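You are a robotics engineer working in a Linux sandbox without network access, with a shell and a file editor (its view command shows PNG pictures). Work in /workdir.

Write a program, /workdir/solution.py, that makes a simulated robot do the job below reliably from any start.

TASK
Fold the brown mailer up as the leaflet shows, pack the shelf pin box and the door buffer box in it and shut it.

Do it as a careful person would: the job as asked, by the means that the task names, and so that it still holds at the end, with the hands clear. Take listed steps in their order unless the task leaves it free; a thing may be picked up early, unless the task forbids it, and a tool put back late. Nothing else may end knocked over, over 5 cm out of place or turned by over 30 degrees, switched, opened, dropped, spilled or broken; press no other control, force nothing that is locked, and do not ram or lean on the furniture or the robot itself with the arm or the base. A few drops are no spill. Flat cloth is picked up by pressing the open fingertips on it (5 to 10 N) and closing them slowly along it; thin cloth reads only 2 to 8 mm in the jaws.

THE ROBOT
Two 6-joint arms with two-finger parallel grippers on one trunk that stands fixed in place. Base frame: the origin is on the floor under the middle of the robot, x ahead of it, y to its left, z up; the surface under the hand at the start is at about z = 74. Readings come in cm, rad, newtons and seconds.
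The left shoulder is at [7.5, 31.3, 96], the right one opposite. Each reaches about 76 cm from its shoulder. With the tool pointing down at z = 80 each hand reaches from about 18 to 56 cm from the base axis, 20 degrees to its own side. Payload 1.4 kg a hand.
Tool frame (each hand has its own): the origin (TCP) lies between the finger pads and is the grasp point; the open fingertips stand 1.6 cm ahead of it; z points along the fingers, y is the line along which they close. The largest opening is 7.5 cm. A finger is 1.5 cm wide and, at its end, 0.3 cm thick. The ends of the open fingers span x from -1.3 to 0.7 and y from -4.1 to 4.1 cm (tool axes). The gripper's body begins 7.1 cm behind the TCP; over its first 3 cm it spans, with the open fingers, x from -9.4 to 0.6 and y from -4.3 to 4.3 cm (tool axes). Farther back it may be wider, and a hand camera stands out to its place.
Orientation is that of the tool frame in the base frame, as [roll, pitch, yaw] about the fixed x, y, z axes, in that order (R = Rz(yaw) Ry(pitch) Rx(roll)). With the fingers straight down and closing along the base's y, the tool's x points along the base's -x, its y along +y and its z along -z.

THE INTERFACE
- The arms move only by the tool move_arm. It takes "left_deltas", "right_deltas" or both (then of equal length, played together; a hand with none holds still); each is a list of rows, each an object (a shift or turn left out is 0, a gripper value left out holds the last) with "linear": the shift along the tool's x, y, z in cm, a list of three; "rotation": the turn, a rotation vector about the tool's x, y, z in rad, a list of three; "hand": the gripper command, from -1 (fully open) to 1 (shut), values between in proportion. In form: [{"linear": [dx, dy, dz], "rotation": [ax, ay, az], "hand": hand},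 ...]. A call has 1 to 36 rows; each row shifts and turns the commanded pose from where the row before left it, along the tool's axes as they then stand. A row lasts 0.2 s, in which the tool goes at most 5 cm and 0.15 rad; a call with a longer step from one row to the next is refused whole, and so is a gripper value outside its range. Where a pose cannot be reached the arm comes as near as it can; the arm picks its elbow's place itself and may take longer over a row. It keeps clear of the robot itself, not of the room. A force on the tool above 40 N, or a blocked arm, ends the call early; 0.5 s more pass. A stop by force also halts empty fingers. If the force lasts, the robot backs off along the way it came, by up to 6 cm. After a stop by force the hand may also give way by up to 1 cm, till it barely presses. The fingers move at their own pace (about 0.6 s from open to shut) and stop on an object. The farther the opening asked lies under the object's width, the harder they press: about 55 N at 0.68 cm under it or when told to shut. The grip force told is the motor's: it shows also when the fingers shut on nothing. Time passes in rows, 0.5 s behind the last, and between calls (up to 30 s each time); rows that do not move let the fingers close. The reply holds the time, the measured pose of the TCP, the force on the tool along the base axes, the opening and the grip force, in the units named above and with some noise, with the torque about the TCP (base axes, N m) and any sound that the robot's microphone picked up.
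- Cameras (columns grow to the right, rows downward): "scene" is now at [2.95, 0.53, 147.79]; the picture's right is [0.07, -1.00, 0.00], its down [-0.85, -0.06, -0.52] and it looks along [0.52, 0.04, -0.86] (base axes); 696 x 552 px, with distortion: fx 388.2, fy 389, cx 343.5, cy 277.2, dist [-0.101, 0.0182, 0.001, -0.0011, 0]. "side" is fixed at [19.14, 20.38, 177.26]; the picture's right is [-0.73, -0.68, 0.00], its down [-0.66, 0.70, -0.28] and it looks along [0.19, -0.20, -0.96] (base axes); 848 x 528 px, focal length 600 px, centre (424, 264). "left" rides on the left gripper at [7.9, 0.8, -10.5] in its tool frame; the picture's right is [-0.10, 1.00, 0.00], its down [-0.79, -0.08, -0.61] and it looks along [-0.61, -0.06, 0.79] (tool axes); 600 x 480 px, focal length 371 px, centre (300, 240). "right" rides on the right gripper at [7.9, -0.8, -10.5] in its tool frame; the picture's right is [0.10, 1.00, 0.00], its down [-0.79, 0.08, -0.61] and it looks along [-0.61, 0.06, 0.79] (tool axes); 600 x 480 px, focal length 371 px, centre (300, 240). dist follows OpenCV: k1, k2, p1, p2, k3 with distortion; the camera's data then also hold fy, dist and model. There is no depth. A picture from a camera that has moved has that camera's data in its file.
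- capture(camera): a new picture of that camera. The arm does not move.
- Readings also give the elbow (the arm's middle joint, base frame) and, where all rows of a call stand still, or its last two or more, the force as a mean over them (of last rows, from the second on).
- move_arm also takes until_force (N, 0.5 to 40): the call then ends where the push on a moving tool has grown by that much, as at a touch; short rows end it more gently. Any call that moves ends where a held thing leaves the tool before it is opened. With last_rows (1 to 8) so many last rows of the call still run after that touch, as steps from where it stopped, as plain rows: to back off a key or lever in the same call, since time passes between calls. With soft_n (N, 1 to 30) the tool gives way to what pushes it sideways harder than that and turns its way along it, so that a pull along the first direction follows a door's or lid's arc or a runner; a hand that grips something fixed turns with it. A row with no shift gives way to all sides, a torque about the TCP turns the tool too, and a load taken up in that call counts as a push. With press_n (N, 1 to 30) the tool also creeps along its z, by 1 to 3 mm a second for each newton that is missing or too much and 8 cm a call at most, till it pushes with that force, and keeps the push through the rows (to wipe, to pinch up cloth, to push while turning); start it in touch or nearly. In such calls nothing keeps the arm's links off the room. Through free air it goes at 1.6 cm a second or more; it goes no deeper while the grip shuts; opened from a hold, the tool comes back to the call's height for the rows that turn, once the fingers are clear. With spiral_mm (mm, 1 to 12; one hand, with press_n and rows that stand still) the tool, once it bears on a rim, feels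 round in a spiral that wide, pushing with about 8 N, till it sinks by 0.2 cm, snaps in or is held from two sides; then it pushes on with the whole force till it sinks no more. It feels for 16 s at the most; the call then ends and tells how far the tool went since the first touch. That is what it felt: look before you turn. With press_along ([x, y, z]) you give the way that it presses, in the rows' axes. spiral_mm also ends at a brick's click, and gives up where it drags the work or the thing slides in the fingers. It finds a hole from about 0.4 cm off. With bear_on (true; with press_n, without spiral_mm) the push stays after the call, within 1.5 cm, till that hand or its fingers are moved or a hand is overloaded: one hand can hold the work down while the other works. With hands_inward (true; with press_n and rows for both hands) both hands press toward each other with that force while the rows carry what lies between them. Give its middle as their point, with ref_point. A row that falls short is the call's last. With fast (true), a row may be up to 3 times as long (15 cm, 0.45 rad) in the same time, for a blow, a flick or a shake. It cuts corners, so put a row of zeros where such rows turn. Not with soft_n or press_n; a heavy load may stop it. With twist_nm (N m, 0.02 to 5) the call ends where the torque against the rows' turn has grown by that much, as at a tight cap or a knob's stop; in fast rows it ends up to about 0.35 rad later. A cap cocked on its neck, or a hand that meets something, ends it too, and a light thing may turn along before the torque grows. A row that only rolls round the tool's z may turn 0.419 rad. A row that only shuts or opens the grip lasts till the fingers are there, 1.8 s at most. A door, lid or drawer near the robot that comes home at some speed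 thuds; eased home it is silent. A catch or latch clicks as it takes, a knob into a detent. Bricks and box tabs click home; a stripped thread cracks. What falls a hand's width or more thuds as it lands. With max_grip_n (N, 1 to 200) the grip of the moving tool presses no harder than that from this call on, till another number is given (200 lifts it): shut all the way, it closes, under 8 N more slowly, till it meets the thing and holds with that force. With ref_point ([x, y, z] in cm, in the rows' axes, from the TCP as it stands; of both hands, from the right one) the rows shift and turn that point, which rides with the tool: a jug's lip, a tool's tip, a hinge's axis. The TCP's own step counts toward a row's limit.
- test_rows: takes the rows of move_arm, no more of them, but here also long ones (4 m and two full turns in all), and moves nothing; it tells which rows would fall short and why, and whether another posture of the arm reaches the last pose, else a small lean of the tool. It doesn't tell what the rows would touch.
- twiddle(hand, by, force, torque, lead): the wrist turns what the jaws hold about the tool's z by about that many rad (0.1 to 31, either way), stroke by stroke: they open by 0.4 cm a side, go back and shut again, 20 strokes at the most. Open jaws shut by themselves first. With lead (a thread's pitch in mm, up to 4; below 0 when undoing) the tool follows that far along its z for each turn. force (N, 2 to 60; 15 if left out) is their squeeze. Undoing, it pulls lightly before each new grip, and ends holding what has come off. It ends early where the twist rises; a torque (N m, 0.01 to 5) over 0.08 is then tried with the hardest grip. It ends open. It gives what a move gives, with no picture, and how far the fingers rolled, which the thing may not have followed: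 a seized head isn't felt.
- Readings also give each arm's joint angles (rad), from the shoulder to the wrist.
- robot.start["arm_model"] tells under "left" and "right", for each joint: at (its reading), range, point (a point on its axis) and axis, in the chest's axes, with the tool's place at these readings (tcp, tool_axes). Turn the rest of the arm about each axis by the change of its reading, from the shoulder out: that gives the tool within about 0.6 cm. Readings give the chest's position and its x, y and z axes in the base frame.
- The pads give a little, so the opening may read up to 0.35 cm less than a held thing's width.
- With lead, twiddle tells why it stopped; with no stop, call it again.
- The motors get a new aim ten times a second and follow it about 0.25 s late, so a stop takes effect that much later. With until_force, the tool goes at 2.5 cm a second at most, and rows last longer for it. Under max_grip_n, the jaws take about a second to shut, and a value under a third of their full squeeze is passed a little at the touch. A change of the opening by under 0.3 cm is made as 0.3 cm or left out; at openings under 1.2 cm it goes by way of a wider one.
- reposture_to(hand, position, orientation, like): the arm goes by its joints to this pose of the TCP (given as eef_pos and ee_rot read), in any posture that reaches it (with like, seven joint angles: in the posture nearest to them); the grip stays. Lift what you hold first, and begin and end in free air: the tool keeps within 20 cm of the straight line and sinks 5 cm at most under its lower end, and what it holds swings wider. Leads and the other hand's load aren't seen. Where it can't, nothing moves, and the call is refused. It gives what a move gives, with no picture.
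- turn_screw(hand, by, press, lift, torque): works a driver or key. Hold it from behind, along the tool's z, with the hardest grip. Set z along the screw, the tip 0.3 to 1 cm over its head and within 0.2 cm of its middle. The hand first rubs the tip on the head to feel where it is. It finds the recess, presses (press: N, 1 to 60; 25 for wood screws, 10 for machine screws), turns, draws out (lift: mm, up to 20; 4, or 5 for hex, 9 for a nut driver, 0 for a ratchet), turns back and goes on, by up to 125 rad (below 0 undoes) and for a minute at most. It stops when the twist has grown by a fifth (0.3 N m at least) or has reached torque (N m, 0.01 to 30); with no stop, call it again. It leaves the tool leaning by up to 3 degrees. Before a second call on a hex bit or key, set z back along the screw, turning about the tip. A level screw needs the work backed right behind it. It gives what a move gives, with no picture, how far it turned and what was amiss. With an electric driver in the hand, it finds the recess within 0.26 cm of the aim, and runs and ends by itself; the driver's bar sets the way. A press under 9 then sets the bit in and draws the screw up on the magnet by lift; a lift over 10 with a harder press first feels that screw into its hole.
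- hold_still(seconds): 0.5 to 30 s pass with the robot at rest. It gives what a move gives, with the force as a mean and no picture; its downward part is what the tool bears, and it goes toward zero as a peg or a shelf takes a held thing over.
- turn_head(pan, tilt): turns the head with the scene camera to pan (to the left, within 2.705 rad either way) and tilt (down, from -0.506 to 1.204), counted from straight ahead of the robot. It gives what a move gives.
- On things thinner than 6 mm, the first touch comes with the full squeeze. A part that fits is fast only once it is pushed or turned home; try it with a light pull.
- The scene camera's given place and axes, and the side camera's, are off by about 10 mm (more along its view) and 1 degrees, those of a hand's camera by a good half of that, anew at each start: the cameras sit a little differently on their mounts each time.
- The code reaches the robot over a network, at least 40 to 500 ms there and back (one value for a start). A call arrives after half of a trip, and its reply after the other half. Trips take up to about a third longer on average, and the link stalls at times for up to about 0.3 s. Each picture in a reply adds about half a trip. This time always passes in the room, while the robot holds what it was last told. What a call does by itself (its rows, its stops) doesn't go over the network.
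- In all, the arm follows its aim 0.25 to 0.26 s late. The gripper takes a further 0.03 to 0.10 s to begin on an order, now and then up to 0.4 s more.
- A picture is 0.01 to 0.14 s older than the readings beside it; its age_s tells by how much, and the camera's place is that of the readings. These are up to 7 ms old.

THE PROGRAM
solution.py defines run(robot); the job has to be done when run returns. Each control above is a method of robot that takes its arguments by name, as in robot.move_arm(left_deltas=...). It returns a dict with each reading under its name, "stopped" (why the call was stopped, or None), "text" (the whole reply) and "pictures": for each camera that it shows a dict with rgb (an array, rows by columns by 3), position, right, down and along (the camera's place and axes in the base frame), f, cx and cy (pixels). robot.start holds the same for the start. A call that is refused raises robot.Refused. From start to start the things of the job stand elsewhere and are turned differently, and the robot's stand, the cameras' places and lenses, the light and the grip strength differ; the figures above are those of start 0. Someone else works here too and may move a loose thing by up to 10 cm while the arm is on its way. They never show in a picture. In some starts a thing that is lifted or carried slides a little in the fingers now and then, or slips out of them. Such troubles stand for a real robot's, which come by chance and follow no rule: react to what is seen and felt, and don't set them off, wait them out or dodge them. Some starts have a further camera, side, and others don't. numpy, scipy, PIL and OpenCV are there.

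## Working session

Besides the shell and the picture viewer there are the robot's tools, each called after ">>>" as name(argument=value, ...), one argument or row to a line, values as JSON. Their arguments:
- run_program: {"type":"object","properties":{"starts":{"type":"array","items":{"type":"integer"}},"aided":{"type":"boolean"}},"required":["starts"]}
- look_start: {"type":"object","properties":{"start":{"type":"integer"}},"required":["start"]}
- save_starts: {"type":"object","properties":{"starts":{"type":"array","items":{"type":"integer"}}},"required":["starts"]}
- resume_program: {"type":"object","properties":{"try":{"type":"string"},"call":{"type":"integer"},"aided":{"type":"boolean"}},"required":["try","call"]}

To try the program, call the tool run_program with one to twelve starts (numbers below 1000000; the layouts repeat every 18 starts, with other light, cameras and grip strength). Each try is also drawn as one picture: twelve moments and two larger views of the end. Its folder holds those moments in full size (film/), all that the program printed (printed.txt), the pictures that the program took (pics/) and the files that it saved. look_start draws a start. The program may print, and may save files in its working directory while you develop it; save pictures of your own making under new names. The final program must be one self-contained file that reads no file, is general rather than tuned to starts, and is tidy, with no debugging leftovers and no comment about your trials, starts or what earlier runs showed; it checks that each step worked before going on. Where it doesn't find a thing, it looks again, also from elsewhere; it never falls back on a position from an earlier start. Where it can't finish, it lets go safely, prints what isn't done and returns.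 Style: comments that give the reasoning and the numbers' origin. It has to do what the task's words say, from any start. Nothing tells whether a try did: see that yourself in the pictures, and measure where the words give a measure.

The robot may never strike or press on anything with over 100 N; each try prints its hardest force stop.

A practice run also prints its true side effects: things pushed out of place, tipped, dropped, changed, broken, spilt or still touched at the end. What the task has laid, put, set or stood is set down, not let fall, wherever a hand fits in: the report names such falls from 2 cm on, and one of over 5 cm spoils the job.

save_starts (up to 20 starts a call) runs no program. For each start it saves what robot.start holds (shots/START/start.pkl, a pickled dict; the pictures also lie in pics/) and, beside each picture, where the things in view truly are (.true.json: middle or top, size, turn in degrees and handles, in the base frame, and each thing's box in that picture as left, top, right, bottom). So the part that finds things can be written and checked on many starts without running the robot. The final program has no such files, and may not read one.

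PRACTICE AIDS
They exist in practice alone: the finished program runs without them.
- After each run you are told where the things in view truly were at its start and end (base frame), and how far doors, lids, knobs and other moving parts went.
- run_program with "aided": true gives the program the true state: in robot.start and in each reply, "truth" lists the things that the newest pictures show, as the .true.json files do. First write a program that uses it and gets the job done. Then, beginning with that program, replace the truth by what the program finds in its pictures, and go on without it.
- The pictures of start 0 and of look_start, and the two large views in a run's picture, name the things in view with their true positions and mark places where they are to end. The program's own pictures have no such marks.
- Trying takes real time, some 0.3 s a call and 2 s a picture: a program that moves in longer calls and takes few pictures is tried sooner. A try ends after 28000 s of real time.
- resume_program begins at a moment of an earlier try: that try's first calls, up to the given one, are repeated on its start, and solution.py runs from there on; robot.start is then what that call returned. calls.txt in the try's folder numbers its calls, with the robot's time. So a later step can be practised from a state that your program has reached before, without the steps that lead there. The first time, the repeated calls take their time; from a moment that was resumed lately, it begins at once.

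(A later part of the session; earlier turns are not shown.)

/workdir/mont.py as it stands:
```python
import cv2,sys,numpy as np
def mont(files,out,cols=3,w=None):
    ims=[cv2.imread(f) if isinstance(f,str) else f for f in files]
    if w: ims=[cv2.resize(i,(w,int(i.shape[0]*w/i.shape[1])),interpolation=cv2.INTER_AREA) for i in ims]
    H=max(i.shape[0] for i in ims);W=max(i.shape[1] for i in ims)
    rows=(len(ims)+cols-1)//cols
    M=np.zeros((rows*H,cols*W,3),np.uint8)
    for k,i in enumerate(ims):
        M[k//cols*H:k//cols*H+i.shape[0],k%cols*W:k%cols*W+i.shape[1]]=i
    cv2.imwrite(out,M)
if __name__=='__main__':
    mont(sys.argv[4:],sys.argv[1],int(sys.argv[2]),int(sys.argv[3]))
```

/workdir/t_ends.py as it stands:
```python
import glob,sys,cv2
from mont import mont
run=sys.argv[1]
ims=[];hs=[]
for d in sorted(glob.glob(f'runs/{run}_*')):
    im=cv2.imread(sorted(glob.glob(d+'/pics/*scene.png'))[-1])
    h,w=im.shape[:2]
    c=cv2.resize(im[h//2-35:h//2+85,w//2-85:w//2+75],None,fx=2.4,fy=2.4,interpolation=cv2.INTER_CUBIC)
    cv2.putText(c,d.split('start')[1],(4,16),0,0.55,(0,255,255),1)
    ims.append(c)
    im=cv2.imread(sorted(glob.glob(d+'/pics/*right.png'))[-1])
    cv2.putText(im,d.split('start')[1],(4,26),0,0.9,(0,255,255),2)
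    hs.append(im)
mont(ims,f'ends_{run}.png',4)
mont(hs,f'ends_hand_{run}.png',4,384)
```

```bash
cd /workdir && sed -n 1000,1440p solution.py
```

```text
    # Nearer than x = 28 a hand's camera would meet the deck. Leaning apart, the hands need 13 cm between their tips.
    left, right = ((tips[..., 0] > 28) & (np.linalg.norm((tips - job.rig.arms[h].points[0])[..., :2], axis=2) < 46)
                   for h in HANDS)
    usable = np.cumprod(left[:, :, None] & right[:, None, :]
                        & (tips[:, :, None, 1] - tips[:, None, :, 1] > 12.5), 0).sum(0)
    apart = np.linalg.norm(spots[:, None] - spots, axis=2)
    pair = np.unravel_index(np.argmax((usable - 1) * np.minimum(apart, 30) ** 2 + apart), usable.shape)
    count = usable[pair]
    if count < 2:
        raise Trouble("the mailer lies where the hands can't both bear on it")
    ways = {hand: tips[:count, spot] for hand, spot in zip(HANDS, pair)}
    rots = {hand: turn(ALONG_X, 14 * SIGN[hand]) @ DOWN for hand in HANDS}
    higher = job.press({hand: Pose(way[0], rots[hand]) for hand, way in ways.items()}, 11)
    slide(job, {hand: way + higher[hand] * UP for hand, way in ways.items()},
          {hand: [rots[hand]] * count for hand in HANDS}, 11)
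    job.shape.update(places[count - 1])


def on_front(job, hand, gap=0, **creases):
    """Leaning well to its side, the hand is out of the lid's way."""
    s = SIGN[hand]
    return job.pose((s * 6.5, -HALF_Y - 3.85, CARD / 2), (-s * sin(38), cos(38), 0), s * ALONG_X, gap,
                    panel="front", **creases)


def hold_by_front(job, hand):
    """Grips the front wall of the box and bears down."""
    job.rig.travel(**{hand: on_front(job, hand, 4).back(7).shifted(12 * UP)})
    job.pinch(hand, on_front(job, hand, 4), FULL_GRIP)
    job.rig.move(hand, on_front(job, hand).but(push=-12 * UP))


def tow_mailer(job, target):
    """Once a side has locked the front wall, one hand takes the box along by that wall."""
    hand, way = "left" if job.shape["y"] > 0 else "right", []
    hold_by_front(job, hand)
    for place in list(places_toward(job, target)):
        job.shape.update(place)
        way.append(on_front(job, hand).but(push=-2 * UP))
    job.rig.move(hand, *way, step=0.8)
    job.let_go(hand)


def put_mailer(job, x, slack=1.0, guesses=({},), **loose):
    """Brings the mailer square in front of the robot, its base's middle at x, and looks that it is there."""
    for _ in range(10):
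        job.look(guesses, **loose)
        if max(abs(job.shape["x"] - x) / 1.3, abs(job.shape["y"]) / 2.5, abs(wrap(job.shape["yaw"] + 90)) / 4) < slack:
            return
        shift = tow_mailer if job.shape.get("right outer", 0) > 80 else drag_mailer
        shift(job, {"x": x, "y": 0, "yaw": -90})
    raise Trouble("the mailer doesn't follow the hands")


def sight_item(job, name):
    """Looks for an item with the head, and failing that with each hand from above its side of the table."""
    rig = job.rig
    job.park()
    seen = find_item(rig.look("scene"), name)
    for hand, x, side in product(HANDS, (30, 45), (38, 15)):
        if seen:
            break
        rig.travel(**{hand: Pose((x, -SIGN[hand] * side, 100),
                                 axes(vec(0.3 * (x > 40), 0, -1), vec(0, -SIGN[hand], 0)), OPEN)})
        seen = find_item(rig.look(hand), name)
        job.park()
    if not seen:
        raise Trouble(f"the {name} is not in sight")
    return seen


def hover(job, hand, name, seen, pose_for, floor=TABLE):
    """Follows the item with the hand's camera till it lies where the hand is aimed. Returns the pose on it."""
    for _ in range(3):
        job.rig.travel(**{hand: pose_for(seen).back(10)})
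        before, seen = seen, find_item(job.rig.look(hand), name, floor)
        if not seen:
            break
        if seen.whole and np.linalg.norm(seen.top - before.top) < 2.5:
            return pose_for(seen)
    raise Trouble(f"the {name} is not where it was")


def drag_item(job, hand, name, seen, stations, force):
    """One fingertip on its top takes an item through the stations (x, y)."""
    rig, foot = job.rig, job.rig.arms[hand].points[0]

    def stance(tip):
        """Leaning by some 25 degrees the hand is soft enough to keep a light push. For the sake of the
        reach the fingers point back near the shoulder, sideways in the middle, and outward far out.
        Near the deck the camera has to turn aside, as far as the wrist's roll allows."""
        out = (tip - foot) * [1, 1, 0]
        lean = np.interp(np.linalg.norm(out), [22, 30, 43, 73], [-15, 0, 0, 60])
        near = np.interp(tip[0], [26, 32], [1, 0])
        sideways = SIGN[hand] * np.interp(np.linalg.norm(out), [20, 28, 45, 57], [0, 28, 28, 0])
        fingers = (sin(lean) * unit(out) + sin(sideways) * np.cross(UP, unit(out)) - cos(lean) * UP
                   - 0.2 * near * ALONG_X)
        aside = near * np.interp(abs(tip[1]), [38, 48], [90, 60])
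        return axes(fingers, turn(UP, aside * SIGN[hand]) @ -ALONG_X)

    def on_top(sighting):
        length = turn(UP, wrap(sighting.yaw, 180))[:, 0]
        tip = sighting.top + length * np.clip(24 - sighting.top[0], 0, 2)
        return Pose(tip, stance(tip))

    pose = hover(job, hand, name, seen, on_top)
    rig.move(hand, pose.shifted(1.2 * UP))
    rig.move(hand, pose, pose.but(push=-force * UP), step=0.4)
    height = rig.pose(hand).tip[2]
    if height < pose.tip[2] - 0.8:
        raise Trouble(f"the fingertip missed the {name}")
    corners = [vec(*point, height) for point in [pose.tip[:2]] + stations]
    way = np.vstack([np.linspace(a, b, int(np.linalg.norm(b - a) / 1.5) + 2)[1:] for a, b in zip(corners, corners[1:])])
    way = np.vstack([corners[0], way])
    slide(job, {hand: way}, {hand: [stance(tip) for tip in way]}, force - 1)


def put_aside(job, name, least):
    """Sees to it that an item lies at least that far to its side, where an upright hand can take it."""
    hand = job.hand_for[name]
    side = -SIGN[hand]
    # The joints' friction takes up a part of a light push, so each further pull bears down harder.
    for force in (10, 12, 14, 16):
        seen = sight_item(job, name)
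        x, y, _ = seen.top
        if side * y > least and x > 31.5 and np.linalg.norm((seen.top - job.rig.arms[hand].points[0])[:2]) < 44:
            return seen
        # Outward first, which leads away from the mailer.
        outward = max(x, 26), side * max(side * y, min(side * y + 6, 42))
        drag_item(job, hand, name, seen, [outward, (37, side * 41)], force)
    raise Trouble(f"the {name} doesn't follow the fingertip")


def make_room(job):
    """The hands work low over the table as far as 33 cm to either side."""
    from_left = sorted(ITEMS, key=lambda name: -sight_item(job, name).top[1])
    job.hand_for = dict(zip(from_left, HANDS))
    for name in ITEMS:
        put_aside(job, name, 36.5)


# ---------------------------------------------------------------- back wall and front wall
# A crease is elastic for some 13 degrees and then yields under a steady moment. Let go, it
# keeps a good half of its greatest bend, and some more if it was held there for a while.
# So each fold is taken far past its place.

# Moment under which a crease gives way, N cm; about 2 for each cm of its length.
YIELD = {"wall": 42, "side": 26, "ear": 11}
FOLDED = {"back": 8, "lid": 8}      # how unsure these creases are while the lid leans back


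def flat_x(job):
    """Where the blank lies for the back wall: the wing within reach, the base clear of the deck."""
    return np.clip(job.far_limit - TUCK_Y - TUCK, 27, 29.7)


def box_x(job):
    """Where the rest is done: the front wall's edge clear of the deck, the leaning lid clear of the leaflet."""
    return np.clip(job.far_limit - 20, 40.2, 40.7)


def by_one_finger(job, hand, point, lean, gap, push, which, forward=0):
    """A pose from the end of its inner finger (which = 1) or outer finger (-1), with the jaws across the mailer."""
    outward = vec(SIGN[hand] * cos(lean), 0, -sin(lean))
    return job.pose(point + which * outward * (gap + FINGER) / 2, leaning(hand, lean, forward), -ALONG_Y, gap, push)


def curl_wing(job, y, squeeze):
    """Gives the right wing a first bend. One fingertip stands beside its crease, and the hand rolls
    about it while the other pad has the wing's edge by friction alone. Tells whether that held."""
    rig, inset, shut = job.rig, (OPEN - WING) / 2, WING - 0.7
    pivot = vec(WING_X - inset - FINGER, y, CARD)

    def rolled(lean, width, gap, down, up):
        normal = vec(-sin(lean), 0, cos(lean))
        lever = vec(cos(lean), 0, sin(lean)) * (width / 2 + FINGER)
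        return job.pose(pivot + lever, sin(19) * ALONG_Y - cos(19) * normal, -ALONG_Y, gap,
                        normal * up - UP * down, np.cross(lever, normal * up + UP * down))

    level = -np.degrees(CARD / OPEN)
    pivot[2] += job.press({"right": rolled(level, OPEN, OPEN, 0, 0)}, 10)["right"]
    rig.move("right", rolled(level, OPEN, OPEN, 25, -4))
    # The outer finger slides up to the edge only while it bears lightly on the table, so it is relieved by degrees.
    rig.move("right", *[rolled(lean, OPEN - inset, shut, 25, up) for lean, up in np.linspace((level, -4), (1, 5), 22)],
             max_grip_n=squeeze)
    width = rig.opening("right")
    rig.move("right", rolled(10, width, shut, 25, 5), step=0.7)
    held = rig.opening("right") > shut + 0.3
    if held:
        with suppress(Stopped):
            rig.move("right", rolled(28, width, shut, 25, 5), step=0.9)
    free = rig.goal["right"].eased().but(gap=OPEN)
    rig.move("right", free.shifted(0.5 * UP), free.shifted(4 * UP), max_grip_n=FULL_GRIP)
    return held


def scoop_wing(job):
    """The lower finger slides over the table, under the bent wing, and raises it into the jaws."""
    rig = job.rig

    def at(x, z, push=(0, 0, 0), gap=5):
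        return by_one_finger(job, "right", vec(WING_X + x, 20.5, z), 55, gap, push, -1)

    rig.move("right", at(WING + 2, 3), step=1.5)
    rig.move("right", at(WING + 1.6, 0.2), at(WING + 1.6, 0.2, (0, 0, -3)), step=0.5)
    rig.move("right", at(WING + 0.6, 0.2, (-2, 0, -3)), at(WING - 1.2, 0.2, (-3, 0, -2)),
             at(2.7, 1.7, (-1, 0, 3)), step=0.35)
    job.shut_on_card("right", at(2.7, 1.7, gap=0), 20)


def on_wing(job, back, lid, wing, slant, moments=(0, 0), gap=0):
    """The right hand on the right wing, putting these moments on the back wall's and the lid's crease."""
    pose = job.pose((12.9, 20.5, CARD / 2), (-cos(slant), -sin(slant), 0), -ALONG_Y, gap,
                    panel="right wing", back=back, lid=lid, **{"right wing": wing})
    levers = job.local(pose.tip)[1:] - [(HALF_Y, 0), (HALF_Y + WALL * cos(back), WALL * sin(back))]
    # Least effort, with 10 N cm of twist counted as 1 N.
    along, up, twist = np.linalg.lstsq(np.c_[-levers[:, 1], levers[:, 0], [10, 10]], vec(*moments), rcond=None)[0]
    rot = turn(UP, job.shape["yaw"])
    return pose.but(push=rot @ vec(0, along, up), twist=rot @ vec(10 * twist, 0, 0))


def take_wing(job):
    """Gets the right wing between the pads, whether it lies flat or stands in the air."""
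    if "back" in job.shape:
        angles = job.shape["back"], job.shape["lid"], job.shape["right wing"]
        job.pinch("right", on_wing(job, *angles, 0, gap=6), 20, 5)
        return
    if not any(curl_wing(job, y, squeeze) for y, squeeze in ((20, 13), (21, 16), (19.5, 11))):
        raise Trouble("the wing's edge slips off the pad")
    scoop_wing(job)


def back_wall_stands(job):
    job.look([{"back": back, "lid": lid} for back, lid in ((72, -40), (45, -20), (40, 0), (20, 0), (0, 0))], **FOLDED)
    return job.shape["back"] > 52 and job.shape["lid"] < -25


def fold_back_wall(job):
    """The wall is too low to take hold of, so the lid is its handle, and gets bent backward for that."""
    rig = job.rig
    if "back" in job.shape:
        if back_wall_stands(job):
            return
        put_mailer(job, flat_x(job), **FOLDED)
    else:
        put_mailer(job, flat_x(job))
    job.press({"left": job.pose((-5, -2.2, CARD), leaning("left", 11), -ALONG_X)}, 22)
    held = rig.pose("left").tip
    take_wing(job)
    if job.shape.get("lid", 0) > -20:
        job.shape.update({"back": 30, "lid": 0, "right wing": 15})
        rig.move("right", *[on_wing(job, *a) for a in ((15, 5, 40, 5, (40, 20)), (45, 6, 40, 15, (42, 20)),
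                                                       (82, 6, 30, 22, (42, 20)), (50, 3, 35, 25, (5, 0)))], step=1)
        job.still_holds("right")
        # Lid and wall now stand in one line, and only a twist of the hand can break that backward.
        rig.move("right", *[on_wing(job, *a) for a in ((48, -10, 35, 25, (0, -35)), (52, -28, 35, 25, (5, -40)),
                                                       (75, -38, 25, 28, (30, -40)))], step=1, max_grip_n=FULL_GRIP)
    job.shape.update(back=65, lid=-40)
    rig.move("right", on_wing(job, 100, -48, 15, 33, (42, -40)), on_wing(job, 135, -70, 10, 42, (45, -40)),
             on_wing(job, 144, -77, 10, 44, (55, -40)), step=1, max_grip_n=FULL_GRIP)
    rig.wait(20)
    rig.move("right", on_wing(job, 120, -62, 18, 35, (20, -20)), on_wing(job, 88, -42, 35, 24), step=1)
    job.still_holds("right")
    # Both hands take the mailer away from the deck. The holder's tip tells where it has got to.
    onward = vec(box_x(job) - job.shape["x"], 0, 0)
    eased = rig.goal["left"].but(push=(0, 0, -9))
    rig.move("left", eased)
    rig.move_together({"right": [rig.goal["right"], *[rig.goal["right"].shifted(onward)] * 2],
                       "left": [eased.but(push=(5, 0, -9)), eased.shifted(onward).but(push=(5, 0, -9)),
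                                eased.shifted(onward)]}, step=0.8)
    job.shape = changed(job.shape, ("x", "y"), rig.pose("left").tip - held)
    job.shape.update({"left back ear": -10, "right back ear": -10})
    job.lift_off("left")
    crease_front_wall(job)
    if not back_wall_stands(job):
        raise Trouble("the back wall sprang back")


def crease_front_wall(job):
    """With the front wall held down and the base raised by the wing, that crease gets a first bend."""
    rig = job.rig
    job.press({"left": job.pose((-6, -8.8, CARD), leaning("left", 20, 6), -ALONG_X)}, 24)
    held, (rot, shift) = rig.goal["right"].eased(), placements(job.shape)["base"]
    axis, pivot = rot[:, 0], shift - HALF_Y * rot[:, 1]

    def raised(angle, moment):
        lever = turn(axis, angle) @ (held.tip - pivot)
        onward = np.cross(axis, lever)
        return held.but(tip=pivot + lever, rot=turn(axis, angle) @ held.rot, push=moment * onward / (onward @ onward))

    rig.move("right", *[raised(angle, YIELD["wall"]) for angle in (2, 10, 20, 30, 42)], step=1, max_grip_n=FULL_GRIP)
    rig.wait(5)
    rig.move("right", raised(25, 20), raised(10, 0), raised(0, 0), step=1.5)
    free = held.but(gap=4)
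    rig.move("right", free, free, free, job.shifted(free, 4, -2.5, 2))
    job.lift_off("left")
    job.shape.update({"front": 12, "right wing": 18})


def on_front_wall(job, angle, moment=YIELD["wall"], clear=0):
    """The right hand's closed fingers behind the front wall, 1.5 cm from its edge."""
    along, normal, crease = vec(0, -cos(angle), sin(angle)), vec(0, sin(angle), cos(angle)), vec(4, -HALF_Y, CARD / 2)
    if angle <= 90:
        edge = crease + WALL * along
        tip = edge - vec(0, 0.65 + clear, min(np.interp(angle, [20, 70], [2.2, 1.6]), edge[2] - 0.2))
        # While the wall lies low only friction lifts it, which takes a push toward the crease.
        push = moment / WALL * (normal - along * np.interp(angle, [20, 60], [1.05, 0]))
    else:
        tip = crease + (WALL - 1.5) * along - normal * CARD / 2 - 0.5 * sin(angle) * ALONG_Y
        push = moment / (WALL - 1.5) * normal
    fingers = leaning("right", np.interp(angle, [20, 90], [10, 36]), np.interp(angle, [20, 60], [5, 0]))
    return job.pose(tip, fingers, ALONG_X, push=push)


def sweep_front_wall(job, farthest):
    rig = job.rig
    # The sweep would tip the base about its back crease with some 95 N cm; this holds it down with 115.
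    job.press({"left": job.pose((-3.5, 1.6, CARD), leaning("left", 37), -ALONG_X)}, 23)
    holding, angle = rig.goal["left"], job.shape["front"]

    def sweep(poses, step):
        """The holder pushes against the sweeping hand, so that the table needn't."""
        rig.move_together({"right": poses, "left": [holding.but(push=holding.push - pose.push * [1, 1, 0])
                                                    for pose in poses]}, step=step)

    start = on_front_wall(job, angle, 0, 1.5)
    rig.travel(right=start.shifted(9 * UP))
    rig.move("right", start, on_front_wall(job, angle, 0, 0.3), step=1.5)
    if angle < 25:
        # The fingers roll up toward the edge as it rises, so they back off once and go in deeper.
        sweep([on_front_wall(job, a) for a in np.linspace(angle, 70, 8)], 0.5)
        sweep([on_front_wall(job, *a) for a in ((55, 20), (35, 0), (20, 0, 1.2), (20, 0, 0.3))], 1)
        angle = 20
    sweep([on_front_wall(job, a) for a in np.linspace(angle, farthest - 7, 12)]
          + [on_front_wall(job, farthest, 60)], 0.5)
    if rig.lag("right") < 2:
        rig.wait(30)
        sweep([on_front_wall(job, *a) for a in ((130, 30), (110, 20), (90, 10), (65, 0))], 2.5)
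    job.lift_off("right")
    rig.move("right", job.shifted(rig.goal["right"], 7, 0, 0))
    job.lift_off("left")


def fold_front_wall(job):
    """The wall has to end upright within some degrees, else the sides jam on its ears."""
    for farthest in (142, 146, 152, 158):
        put_mailer(job, box_x(job), 1.1, **FOLDED)
        if job.shape.get("front", 0) < 6:
            take_wing(job)
            crease_front_wall(job)
            job.look(**FOLDED)
        sweep_front_wall(job, farthest)
        job.shape.update({"left front ear": -10, "right front ear": -10})
        job.inspect("right", 11, 15, [{"front": angle} for angle in (86, 70, 45, 25, 5)])
        if job.shape["front"] > 83.5:
            return
    raise Trouble("the front wall springs back")


# ---------------------------------------------------------------- ears and sides

EAR_IN = 75     # an ear that sticks out farther than this holds its side down


def sweep_ear(job, hand, wall):
    """Sweeps an ear round with the closed fingers."""
    rig, s, t, ear = job.rig, SIGN[hand], 1 if wall == "back" else -1, f"{hand} {wall} ear"

    def at(angle, moment=YIELD["ear"]):
        # Pushed hard high up, an ear would tip its wall inward and dig into the side panel. So at the front the
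        # tip begins low and leads the way; at the back, where the lid's wing allows no such lean, it begins far out.
        # At a lean of 43 degrees the fingers' slanting edge stands upright, like a rod.
        first, last = (((4.2, 1.3, 39, 15), (4.2, 3.5, 43, 0)) if wall == "front" else
                       ((5.2, 2.6, 47, 2), (4.2, 3.5, 43, 6)))
        radius, height, lean, forward = (np.interp(angle, [50, 110], ends) for ends in zip(first, last))
        rot, shift = job.frame(ear, **{ear: angle})
        tip = rot @ vec(s * (EAR_X + radius), t * (HALF_Y + height), -0.6) + shift
        return job.pose(tip, leaning(hand, lean, forward), s * ALONG_X, push=rot[:, 2] * moment / radius)

    rot, shift = job.frame(ear, **{ear: min(job.shape[ear], 0)})
    behind = np.max(t * (SLABS[ear] @ rot.T + shift)[:, 1]) + 1.9
    start = job.shifted(at(0, 0), 0, t * behind - job.local(at(0).tip)[1], 0)
    beside = job.shifted(start, s * (EAR_X + EAR + 3) - job.local(start.tip)[0], 0, 0)
    rig.travel(**{hand: job.shifted(beside, 0, -3 * t, 8)})
    rig.move(hand, beside, start)
    # The ear keeps 0.6 of its bend, and its wall gives way by some degrees, the back wall most.
    rig.move(hand, *[at(angle) for angle in np.linspace(0, 164 if wall == "back" else 155, 11)], step=0.6)
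    if rig.lag(hand) > 3:
        rig.move(hand, start, beside)
        raise Trouble(f"the {ear} doesn't give way")
    rig.wait(10)
    rig.move(hand, *[at(angle, 0) for angle in (130, 110, 90, 65)], step=1)
    rig.move(hand, job.shifted(rig.goal[hand], 2 * s, 0, 0), job.shifted(rig.goal[hand], 3 * s, 0, 6))
    job.shape[ear] = 90


def fold_ears(job, hand):
    holder, ears = OTHER[hand], [f"{hand} {wall} ear" for wall in ("back", "front")]
    put_mailer(job, box_x(job), 1.6, **FOLDED)
    job.press({holder: job.pose((SIGN[holder] * 3, -2.5, CARD), leaning(holder, 12, 8), -ALONG_Y)}, 22)
    for wall in ("back", "front"):
        if job.shape[f"{hand} {wall} ear"] < EAR_IN:
            sweep_ear(job, hand, wall)
    job.lift_off(holder)
    job.look(**FOLDED)
    likely = (90, 90), (90, 40), (90, 0), (40, 90), (0, 90), (40, 40), (0, 0)
    job.inspect(hand, 11, 15, [{"front": job.shape["front"] - 4, **dict(zip(ears, angles))} for angles in likely])
    if min(job.shape[ear] for ear in ears) < EAR_IN:
        raise Trouble(f"an ear on the {hand} sprang back")


def right_front_wall(job):
    """Folding the ears has pushed the wall out by some ten degrees, and its crease's friction keeps it there."""
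    job.look(**FOLDED)
    hold_by_front(job, "right")
    job.rig.move("right", *[on_front(job, "right", front=angle).but(push=-12 * UP) for angle in (98, 98, 98, 88)],
                 step=0.6)
    job.let_go("right", 4)
    job.inspect("right", 11, 15, [{"front": angle} for angle in (86, 72)])
    if job.shape["front"] < 81:
        raise Trouble("the front wall leans outward, and the sides would jam on its ears")


def hold_by_ear(job, hand):
    """Pinches a folded back ear, stands the back wall upright by it and bears down."""
    s, ear = SIGN[hand], f"{hand} back ear"

    # The wrist doesn't reach far enough to follow a wall that has sagged.
    forward = turn(ALONG_X, max(85 - job.shape["back"], 0))

    def at(gap):
        pose = job.pose((s * (EAR_X + 3.8), HALF_Y + 3.2, CARD / 2), (-s * sin(25), -cos(25), 0), s * ALONG_X, gap,
                        panel=ear)
        rot = turn(UP, job.shape["yaw"])
        return pose.but(rot=rot @ forward @ rot.T @ pose.rot)

    job.pinch(hand, at(4.5), FULL_GRIP, 9)
    job.shape.update({"back": 90, ear: 86})
    job.rig.move(hand, at(0).but(push=-3 * UP), at(0).but(push=-12 * UP), step=0.6)
```

```bash
cd /workdir && sed -n 1440,1880p solution.py
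```

```text
def astride_side(job, hand, gap, lean=0, inward=0.4, height=3.6):
    return job.pose((SIGN[hand] * (HALF_X - inward), 0.5, height), leaning(hand, lean, 15), -ALONG_Y, gap)


def hold_by_side(job, hand):
    """Grips a finished side and bears down."""
    job.pinch(hand, astride_side(job, hand, 4), 25, 9)
    job.rig.move(hand, job.rig.goal[hand].but(push=-12 * UP))


def side_creases(hand, *angles):
    return dict(zip((f"{hand} outer", f"{hand} rim", f"{hand} inner"), angles))


def raise_side(job, hand):
    """Gets a finger under the edge of the side's three panels and stands them up."""
    rig, s, holder = job.rig, SIGN[hand], OTHER[hand]

    def under(angle, clear=0):
        lean, gap = np.interp(angle, [15, 75], [45, 0]), np.interp(angle, [45, 75], [0, 5.5])
        along, normal = vec(s * cos(angle), 0, sin(angle)), vec(-s * sin(angle), 0, cos(angle))
        edge = vec(s * (HALF_X + clear), 0.5, CARD / 2) + (SIDE_X - HALF_X) * along
        point = edge + 2.6 * leaning(hand, lean) + 0.6 * vec(s * cos(lean), 0, -sin(lean))
        push = (normal - along * cos(angle)) * (clear == 0) * YIELD["side"] / (SIDE_X - HALF_X)
        return by_one_finger(job, hand, point, lean, gap, push, 1, 15)

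    # The holder tips the box, so that the panel's edge leaves the table.
    held, (rot, shift) = rig.goal[holder], placements(job.shape)["base"]
    pivot, tilt = rot @ vec(-s * HALF_X, 0, 0) + shift, turn(rot[:, 1], -s * 8)
    tipped = Pose(pivot + tilt @ (held.tip - pivot), tilt @ held.rot, held.gap, -4 * UP, -s * 30 * rot[:, 1])
    rig.move(holder, tipped, step=0.6)
    rig.travel(**{hand: under(13, 4).shifted(7 * UP)})
    rig.move(hand, under(13, 4), under(13, 0.5), step=1.2)
    rig.move_together({holder: [held], hand: [under(20)]}, step=0.5)
    rig.move(hand, *[under(angle) for angle in (30, 45, 60, 75, 90)], step=0.8)


def curl_side(job, hand):
    """The inner finger takes the inner wall over the ears and down, till the jaws are astride the side."""
    rig, s, radius = job.rig, SIGN[hand], 4.0

    def over(bend):
        rim = min(0.6 * bend, 90)
        rot, shift = job.frame(f"{hand} inner", **side_creases(hand, 90, rim, bend - rim))
        point = rot @ vec(s * (INNER_X + radius), 0.5, -FINGER / 2) + shift
        gap = np.clip(HALF_X - s * point[0] + np.interp(bend, [95, 115], [1.2, 0]), 0.8, 5.5)
        push = rot[:, 2] * YIELD["side"] / radius
        if bend > 90:       # from here on the jaws do the sideways part
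            push = vec(-s, 0, push[2] * (bend < 140))
        return by_one_finger(job, hand, point, 0, gap if bend > 60 else 5.5, push, 1, 15)

    def beside(outer, lean, gap, down=0):
        normal = vec(-s * sin(outer), 0, cos(outer))
        point = vec(s * (HALF_X + 4.5 * cos(outer)), 0.5, 4.5 * sin(outer)) - FINGER * normal
        return by_one_finger(job, hand, point, lean, gap, 4 * normal - down * UP, -1, 25)

    if job.shape[f"{hand} rim"] < 30:
        raise_side(job, hand)
        way = [over(bend) for bend in (20, 40, 60, 75, 90, 105)]
    else:
        # A side that has sprung back keeps its curl. The outer finger stands it up, and the hand rolls over it.
        way = [beside(*a) for a in ((35, 55, OPEN), (65, 55, OPEN), (90, 55, OPEN), (90, 30, 6, 3), (90, 15, 5, 5))]
        rig.travel(**{hand: job.shifted(way[0].eased(), 6 * s, 0, 7)})
        rig.move(hand, job.shifted(way[0].eased(), 6 * s, 0, 0))
    rig.move(hand, *way, *[over(bend) for bend in (120, 135, 150)], step=0.5, max_grip_n=FULL_GRIP)


def snap_tabs(job, hand):
    """Squeezes the inner wall home. Rolling the hand lets it ride up, so that its two tabs pass
    over the base; then the pads wipe it down, and the tabs drop into their slots."""
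    rig, clicks = job.rig, job.rig.clicks

    def at(*args):
        return astride_side(job, hand, *args)

    rig.move(hand, at(2.0, 0, 1.0), *[at(0, 2, 0.8)] * 4, step=0.3, max_grip_n=FULL_GRIP)
    if rig.opening(hand) < 0.6:
        raise Trouble(f"the {hand} side is not between the fingers")
    rig.move(hand, *[at(0, 9, 0.5)] * 4, at(0), at(0), step=0.5)
    rig.move(hand, *[at(2.6)] * 4)
    high, low = at(0, -3, 0.4, 3.0), at(0, -3, 0.4, 2.2)
    for lean in (6, 9, 6, 12, 9):
        if rig.clicks >= clicks + 2:
            break
        rig.move(hand, at(2.6, lean, 0.4, 3.0))
        rig.move(hand, *[at(0, lean, 0.4, 3.0)] * 6, max_grip_n=25)
        rig.move(hand, *[at(0, a, 0.4, 3.0) for a in (0, 0, -6, -6, -3)], step=0.5)
        rig.move(hand, *[high] * 4, max_grip_n=12)
        with suppress(Stopped):
            rig.move(hand, high.but(push=-15 * UP), *[low.but(push=-20 * UP)] * 5, step=0.15)
        rig.move(hand, low, *[low.but(gap=2.6)] * 3, at(2.6), max_grip_n=FULL_GRIP)
    if rig.clicks == clicks:
        raise Trouble(f"the {hand} side's tabs didn't click home")


def fold_side(job, hand):
    """Folds one side up, over the ears and down inside, while the other hand has the box in its grip."""
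    holder, outer = OTHER[hand], f"{hand} outer"
    if outer in job.shape:
        likely = (0, 0, 0), (4, 25, 0), (25, 0, 0), (48, 5, 5), (52, 55, 45), (90, 80, 100)
        job.look([side_creases(hand, *angles) for angles in likely], **FOLDED)
        if job.shape[outer] < 10 < job.shape[f"{hand} rim"]:
            # The side has bent at its rim and not at its foot, so an ear holds it down.
            job.shape.update({f"{hand} back ear": EAR_IN - 1, f"{hand} front ear": EAR_IN - 1})
            fold_ears(job, hand)
            if f"{holder} outer" not in job.shape:
                right_front_wall(job)
    else:
        put_mailer(job, box_x(job), 2, **FOLDED)
        job.shape.update(side_creases(hand, 0, 0, 0))
    if f"{holder} outer" in job.shape:
        hold_by_side(job, holder)
    else:
        hold_by_ear(job, holder)
    if job.shape[outer] < 80:
        curl_side(job, hand)
    else:
        job.rig.travel(**{hand: astride_side(job, hand, 5).back(9)})
        job.rig.move(hand, astride_side(job, hand, 5))
    snap_tabs(job, hand)
    job.shape.update(side_creases(hand, 90, 80, 100), front=90, back=90,
                     **{f"{hand} back ear": 90, f"{hand} front ear": 90})
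    job.let_go(hand)
    job.let_go(holder, 3, 5)
    job.lift_off(holder)


def seat_tabs(job):
    """A press on each rim takes the tabs all the way into their slots."""
    job.look(lid=8)
    for hand in HANDS:
        higher = job.press(
            {hand: job.pose((SIGN[hand] * (HALF_X - 0.6), -1, WALL + CARD), -UP, SIGN[hand] * ALONG_X)}, 24)
        job.lift_off(hand)
        job.park()
        if abs(higher[hand]) > 1:
            raise Trouble(f"the {hand} rim is not at its height")
        job.shape.update(side_creases(hand, 90, 90, 90))


# ---------------------------------------------------------------- packing

ITEM_GRIP = 10      # N; the boxes are light cartons
SLOT = 4.0          # x of an item's middle: lying lengthwise, they leave 2 cm to the lid's wings and 3 between them


def half_extent(job, name, seen):
    return np.abs(turn(UP, seen.yaw - job.shape["yaw"])) @ ITEMS[name][0] / 2


def lies_clear(job, name, seen):
    """The wings' edges come down at x = 8.5 on either side, and the tuck's edge at y = -6."""
    (x, y, _), half = job.local(seen.top), half_extent(job, name, seen)
    return abs(x) + half[0] < 8.2 and y - half[1] > -5.7


def set_down(job, hand, pose):
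    """Goes down toward the pose till the hand, or what it holds, rests on something."""
    with suppress(Stopped):
        job.rig.move(hand, pose, step=0.3, until_force=9)


def carry_in(job, name, seen, floor=TABLE):
    """Picks an item up from floor and sets it down in the box. It stays low but for the way over the side."""
    rig, hand, (_, width, height) = job.rig, job.hand_for[name], ITEMS[name][0]
    s = SIGN[hand]
    low = 0.55      # of the fingertips over what the item lies on
    lean = 12       # toward the camera, which keeps the fingers' broad side off the back wall

    def grasp(sighting):
        """Across the width. Of the two ways round, that with the camera nearer the shoulder is in the wrist's range."""
        x, y, _ = rig.arms[hand].points[0] - sighting.top
        home = np.degrees(np.arctan2(y, x))
        camera = turn(UP, home + wrap(sighting.yaw - home, 180))[:, 0]
        return Pose(sighting.top - (height - low) * UP, axes(-cos(lean) * UP - sin(lean) * camera, camera), OPEN)

    pose = hover(job, hand, name, seen, grasp, floor)
    rig.move(hand, pose.shifted(2.5 * UP))
    rig.move(hand, pose, step=0.25, until_force=13)
    if abs(rig.shut(hand, pose.but(gap=0), ITEM_GRIP) - width) > 0.6:
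        raise Trouble(f"the fingers don't hold the {name} across its width")
    inside = job.pose((s * SLOT, 0.3, CARD + low), leaning(hand, 0, lean), -ALONG_Y)
    beside, over = job.shifted(inside, 16 * s, 0, 3), (WALL + 1.6) * UP
    try:
        rig.move(hand, pose.but(gap=0).shifted(3 * UP))
        rig.travel(**{hand: beside})
        rig.move(hand, job.shifted(inside, 13 * s, 0, 0).shifted(over), inside.shifted(over))
        rig.move(hand, inside.shifted(UP), step=1.5)
    except Trouble:
        if rig.opening(hand) > width - 0.6:
            set_down(job, hand, rig.goal[hand].but(gap=0).shifted((TABLE + low - rig.goal[hand].tip[2]) * UP))
        raise
    rig.move(hand, inside, inside.shifted(-0.1 * UP), step=0.3)
    job.let_go(hand, width + 1.2, 11)


def ease_in(job, name, seen):
    """A fingertip on its top takes an item away from the walls, while the other hand holds the box."""
    x, y, _ = job.local(seen.top)
    hand = "right" if x > 0 else "left"

    def on_top(x, y):
        return job.pose((x, y, CARD + ITEMS[name][0][2]), leaning(hand, 8, 20), -ALONG_Y)

    begin = on_top(x, np.clip(y, -3, 3))
    end = on_top(SIGN[hand] * min(abs(x), 6.6 - half_extent(job, name, seen)[0]), 0.5)
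    hold_by_front(job, OTHER[hand])
    job.rig.travel(**{hand: begin.shifted(9 * UP)})
    set_down(job, hand, begin)
    slide(job, {hand: np.linspace(job.rig.pose(hand).tip, end.tip, 5)}, {hand: [end.rot] * 5}, 8)
    job.let_go(OTHER[hand])


def pack(job, name):
    put_mailer(job, box_x(job), 1.4, lid=8)
    view = job.rig.look("scene")
    for _ in range(4):
        seen = find_item(view, name, TABLE + CARD)
        # As the head sees them, items in the box lie within x = 8, and those on the table beyond 13.
        x, y, _ = np.abs(job.local(seen.top)) if seen else [np.inf] * 3
        if x > 12.7 or y > HALF_Y + 1.8:
            carry_in(job, name, put_aside(job, name, 22))
        elif x > 9:
            rim = TABLE + WALL + CARD
            carry_in(job, name, find_item(view, name, rim) or seen, rim)
        elif not lies_clear(job, name, seen):
            ease_in(job, name, seen)
        else:
            return
        view = job.look(lid=8)
    raise Trouble(f"the {name} doesn't lie in its place in the mailer")


# ---------------------------------------------------------------- the lid

def stands_out(job, view, wing, angle):
    """Whether card fills most of the strip that a wing at this angle would add to the outline.

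    The grey table has no warmth, and in a shadow at most a third of the card's."""
    folded, out = (silhouette(view, {**job.shape, wing: a}) for a in (92, angle))
    return np.mean(view.warmth[out & ~folded]) > 0.55 * np.median(view.warmth[folded])


def crease_wing(job, hand):
    """Twists a wing up, then squeezes it nearly flat on the lid, from where it springs back to a right angle."""
    rig, s, wing = job.rig, SIGN[hand], f"{hand} wing"

    def fingers(lid):
        slant = np.interp(lid, [-45, -10, 20], [12, 27, 38])
        return -s * cos(slant), -sin(slant), 0

    def at(lid, angle, gap=0):
        return job.pose((s * 13.3, 21.3, CARD / 2), fingers(lid), -ALONG_Y, gap, panel=wing, lid=lid, **{wing: angle})

    def astride(x, front, rear):
        return job.pose((s * (WING_X + x), 21.0, (front + rear) / 2), fingers(0), -ALONG_Y, front - rear,
                        panel="lid", lid=0)

    half_done = [{wing: 12}] + [{"lid": 0, wing: angle} for angle in (12, 35, 58, 75, 92)]
    put_mailer(job, box_x(job), 1.8, half_done if job.retrying else [{}], lid=8)
    lid, angle = job.shape["lid"], job.shape.get(wing, 0)
    if angle > 85:
        return
    hold_by_front(job, OTHER[hand])
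    job.pinch(hand, at(lid, angle, 5.5).but(rot=at(lid, max(angle, 30)).rot), 25, 5)
    # A lid that still leans back has to be bent past upright, to stand upright afterward.
    farthest = 24 if lid < -15 else 10
    rig.move(hand, *[at(*a) for a in (((lid + farthest) / 2, 30), (farthest, 35), (10, 60), (0, 90), (-8, 118),
                                      (0, 88), (0, 62))], step=1)
    job.let_go(hand, 3.5)
    job.shape.update({"lid": 0, wing: 58})
    # The front finger is aimed halfway out along the wing, so it still meets it if the lid stands 1.5 cm off.
    rig.move(hand, astride(8, 2.4, -3.6))
    rig.move(hand, astride(4, 2.4, -3.6), astride(-0.7, 3.2, -3.0), step=0.7)
    rig.move(hand, astride(-1.5, 3.0, -0.2), astride(-3, 2.2, -0.2), step=0.5)
    rig.move(hand, *[astride(-3, 0.9, -0.1)] * 10)
    rig.move(hand, astride(-3, 2.4, -0.6), astride(0, 3, -1), astride(7, 3, -1))
    job.shape[wing] = 92
    job.let_go(OTHER[hand])
    if stands_out(job, job.look(lid=8), wing, 70):
        raise Trouble(f"the {wing} stands too far out to go into the box")


def crease_tuck(job):
    """Bends the tuck only as far as it must go to get in, as its spring is what keeps the lid shut."""
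    rig = job.rig

    def at(lid, tuck, gap=0):
        return job.pose((6, 29.3, CARD / 2), (-sin(25), -cos(25), 0), ALONG_X, gap, panel="tuck", lid=lid, tuck=tuck)

    put_mailer(job, box_x(job), 2.2, [{"tuck": tuck} for tuck in ((0, 30, 55) if job.retrying else (0,))], lid=8)
    hold_by_front(job, "left")
    lid, tuck = job.shape["lid"], job.shape["tuck"]
    job.pinch("right", at(lid, tuck, 6).but(rot=at(max(lid, 15 - tuck), tuck).rot), 30, 5)
    rig.move("right", *[at(*a) for a in ((12, tuck), (5, max(tuck, 30)), (-25, 75), (-50, 115), (-20, 85), (0, 58))],
             step=1)
    job.still_holds("right")
    job.let_go("left")
    # The lid is left upright, ready to be pressed down.
    rig.move("right", at(25, 45), at(5, 56), step=1)
    job.let_go("right", 3.5, 5)
    job.shape.update(lid=2, tuck=55)


def lower_lid(job):
    """Bears down on the corner between lid and tuck. Pushed from behind, the light box would slide."""
    rig, half = job.rig, 1.7

    def at(lid):
        rot, shift = job.frame("lid", lid=lid)
        corner = rot @ vec(0, TUCK_Y, 0) + shift
        # One finger rests on the tuck at first, the other on the lid later on.
        forward = np.interp(lid, [0, 50], [18, 0])
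        slope = min(64 + lid - 90 - forward, 90 - lid + forward)
        return job.pose(corner - half * np.tan(np.radians(slope)) * UP, leaning("right", 20, forward),
                        ALONG_X, 2 * half)

    first = max(job.shape["lid"], 5)
    rig.travel(right=at(first).shifted(4 * UP))
    rig.move("right", at(first), step=0.6)
    rig.move("right", *[at(lid) for lid in (10, 20, 30, 40, 50, 60, 70, 78, 85) if lid > first], step=0.5)
    rig.wait(20)
    rig.move("right", *[at(lid) for lid in (78, 70, 60, 50)], at(50).shifted(4 * UP), step=0.7)
    job.shape["lid"] = 52


def tuck_in(job):
    """One hand backs the box, and one fingertip of the other steers the tuck inside the front wall.

    The tip has to push toward the lid's hinge, and holds by friction only once the lid is down to 65
    degrees. From there it lets the lid rise again while it bends the tuck, whose edge would else meet the wall.
    The hand rolls along with the lid, so that its other finger rests on the lid and keeps it from rising too far."""
    rig, depth, gap = job.rig, 3.3, 6

    def at(lid, tuck, forward=18, rubbing=5):
        rot, shift = job.frame("tuck", lid=lid, tuck=tuck)
        tip = rot @ vec(0.6, TUCK_Y + depth, 0) + shift
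        # A crease that has been bent before is elastic, with 0.4 to 0.5 N cm a degree, and rubs with 5 N cm.
        moments = vec(0.5 * (lid - 52), 0.4 * (tuck - 55) + rubbing)
        levers = np.array([tip - vec(0, HALF_Y, WALL), depth * rot[:, 1]])
        push = np.linalg.solve(levers[:, :0:-1] * [-1, 1], moments)
        across = vec(0, cos(forward), sin(forward))
        return job.pose(tip + across * gap / 2, leaning("right", 28, forward), ALONG_X, gap, (0, *push))

    def steer(*poses):
        """The backing hand takes the push, but for a tenth that the table's friction takes."""
        backing = [stop.but(push=-pose.push * [0.9, 0.9, 0]) for pose in poses]
        rig.move_together({"right": poses, "left": backing}, step=0.3)

    # This hand leans far out, clear of the other. It touches the box 2 cm short of its tip, in line with the push.
    stop = job.pose((1.5, HALF_Y + 0.55, 4.9), leaning("left", 58, -11), -ALONG_X)
    rig.travel(right=at(45, 55).eased().shifted(3 * UP))
    rig.move("right", *[at(lid, 55).eased() for lid in (45, 55, 64)], step=0.6)
    rig.travel(left=job.shifted(stop, -2, 1.2, 6))
    rig.move("left", job.shifted(stop, 0, 1.2, 0), stop, step=1.2)
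    with suppress(Stopped):
        steer(*[at(*a) for a in ((64, 62), (63, 72, 16), (57, 85, 10), (53, 100, 1), (53, 116, -6), (61, 116, 2),
                                 (69, 109, 10, -3))])
        # The tip ends just over the wall, so its height is put right by the readings.
        steer(at(72, 105, 13, -5).shifted(-rig.above_goal("right") * UP))
    free = job.shifted(rig.goal["right"].eased().but(gap=OPEN), 0, 0, 0.5)
    rig.move_together({"right": [free] * 3, "left": [job.shifted(stop, 0, 0.7, 0)] * 3}, step=0.5)
    job.lift_off(*HANDS)
    job.shape.update(lid=75, tuck=100)


def inspect_lid(job):
    job.look()
    likely = (job.shape["lid"], job.shape["tuck"]), (0, 55), (25, 55), (52, 55), (45, 78), (72, 102), (90, 90)
    job.inspect("right", 17, 20, [{"lid": lid, "tuck": tuck} for lid, tuck in likely])
    return job.shape["lid"]


def shut_lid(job):
    """A lid whose tuck is outside springs back to about 52 degrees; with the tuck inside it stays where it was put."""
    if job.shape["lid"] < 40:
        put_mailer(job, box_x(job), 2.2, lid=8)
        lower_lid(job)
    if inspect_lid(job) < 40:
        raise Trouble("the lid stands up again")
    if job.shape["lid"] < 62:
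        tuck_in(job)
        if inspect_lid(job) < 62:
            raise Trouble("the tuck didn't get inside the front wall")
    tip = job.pose((0, -4.5, WALL + 2 * CARD), leaning("right", 20), ALONG_X)
    job.rig.travel(right=tip.shifted(8 * UP))
    job.rig.move("right", tip, tip.but(push=-11 * UP), step=0.4)
    proud = job.rig.above_goal("right")
    job.lift_off("right")
    if proud > 0.6:
        raise Trouble("something under the lid keeps it up")
    job.shape.update(lid=90, tuck=90)
    job.rig.wait(5)
    # For its last few degrees the lid is hidden behind the rim; the fingertip has felt those.
    if inspect_lid(job) < 80:
        raise Trouble("the lid doesn't stay down")
    view = job.look()
    if any(stands_out(job, view, f"{hand} wing", 0) for hand in HANDS):
        raise Trouble("a wing has stayed outside the box")


# ---------------------------------------------------------------- the job

STEPS = [
    ("find the blank", survey),
    ("move the two small boxes out of the way", make_room),
    ("fold up the back wall", fold_back_wall),
    ("fold up the front wall", fold_front_wall),
    *[(f"fold in the {hand} ears", partial(fold_ears, hand=hand)) for hand in HANDS[::-1]],
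    ("set the front wall upright", right_front_wall),
    *[(f"fold the {hand} side over and click it home", partial(fold_side, hand=hand)) for hand in HANDS[::-1]],
    ("seat the tabs", seat_tabs),
    *[(f"pack the {name}", partial(pack, name=name)) for name in ITEMS],
    *[(f"fold in the lid's {hand} wing", partial(crease_wing, hand=hand)) for hand in HANDS],
    ("fold in the lid's tuck", crease_tuck),
    ("shut the lid", shut_lid),
]


def work(job, steps, tries=4):
    """Does the steps in order, each again if it ran into trouble. Returns those that are left undone."""
    for number, (what, step) in enumerate(steps):
        for attempt in range(tries):
            job.retrying = attempt > 0
            try:
                step(job)
                break
            # A picture with nothing of use in it leaves empty arrays, and so ends in one of the last three.
            except (Trouble, job.rig.robot.Refused, ValueError, IndexError, cv2.error) as trouble:
                print(f"Trouble while trying to {what}: {trouble}")
                job.retreat()
        else:
            return [what for what, _ in steps[number:]]
    return []


def run(robot):
    undone = work(Job(Rig(robot)), STEPS)
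    print("Not done: " + "; ".join(undone) if undone else "The mailer is folded, packed and shut.")
```

```bash
cd /workdir && python3 t_ends.py 123 && for d in runs/122_* runs/123_*; do cmp solution.py $d/solution.py || echo DIFF $d; done; cat runs/123_*/printed.txt | sort | uniq -c; python3 -c "
from mont import mont
mont(['ends_123.png','ends_hand_123.png'],'ends_both_123.png',1)"
```

```text
      6 The mailer is folded, packed and shut.
```

View /workdir/ends_both_123.png

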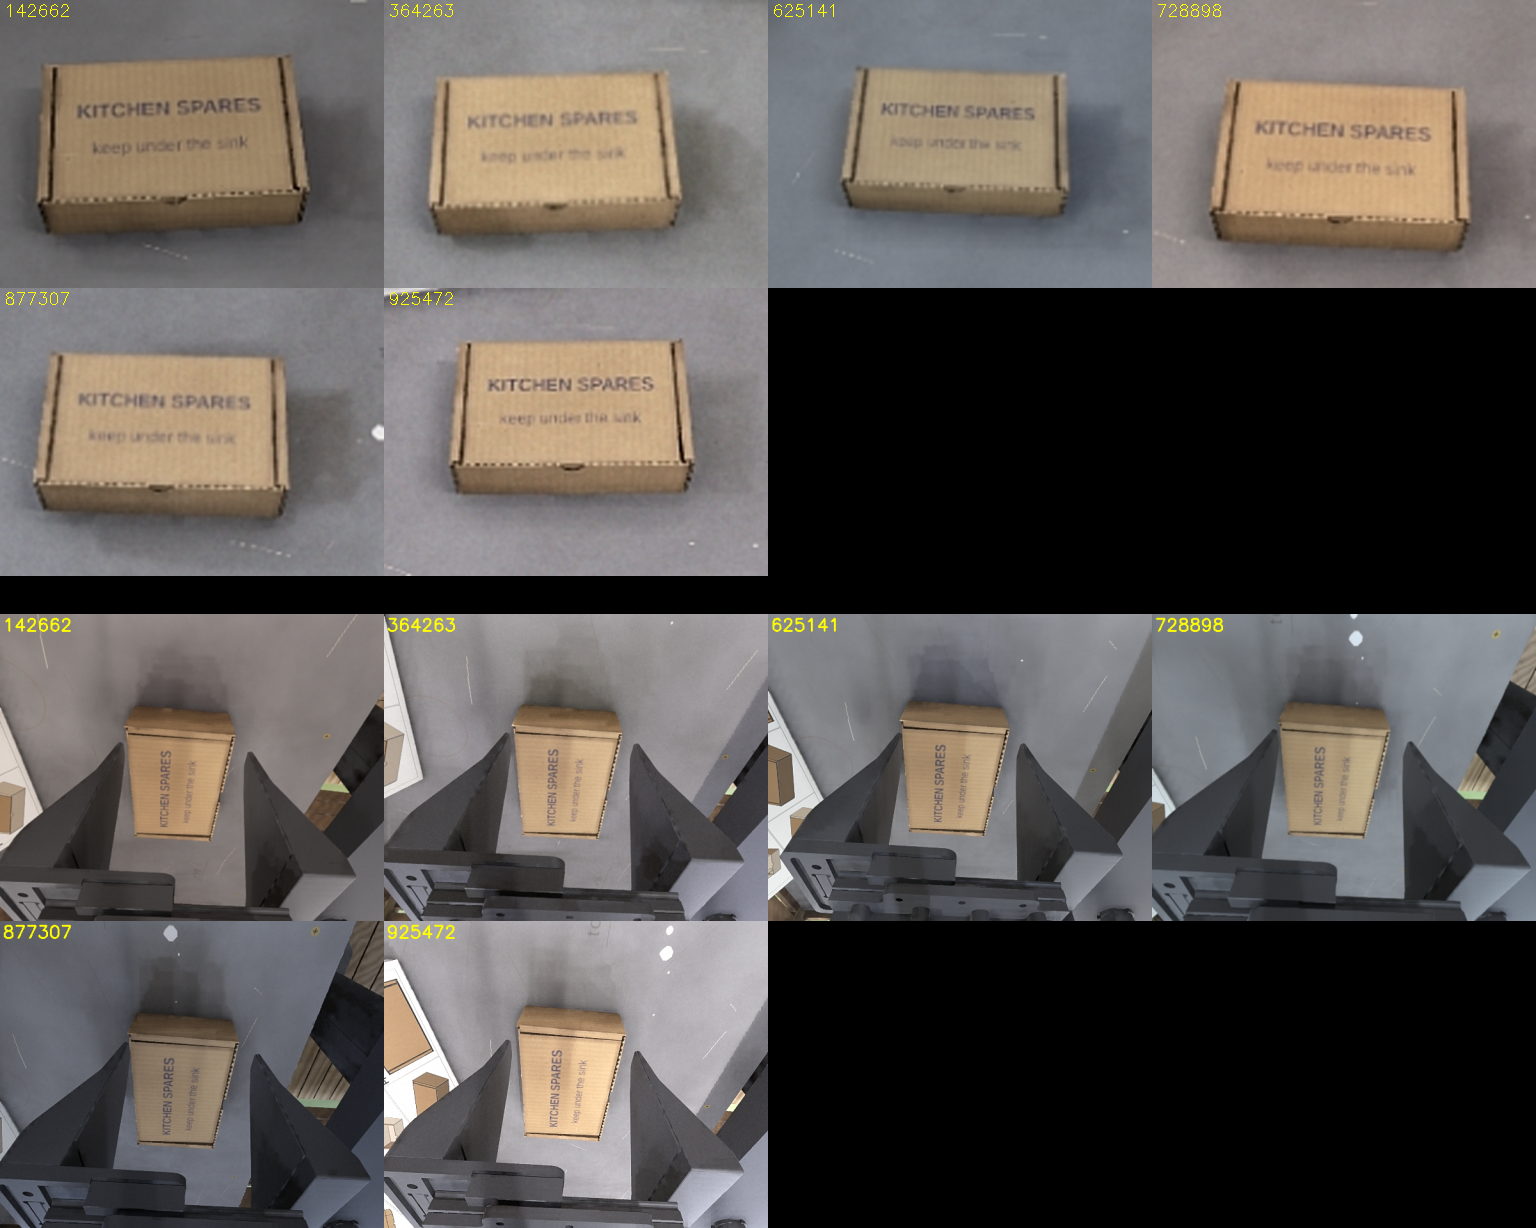

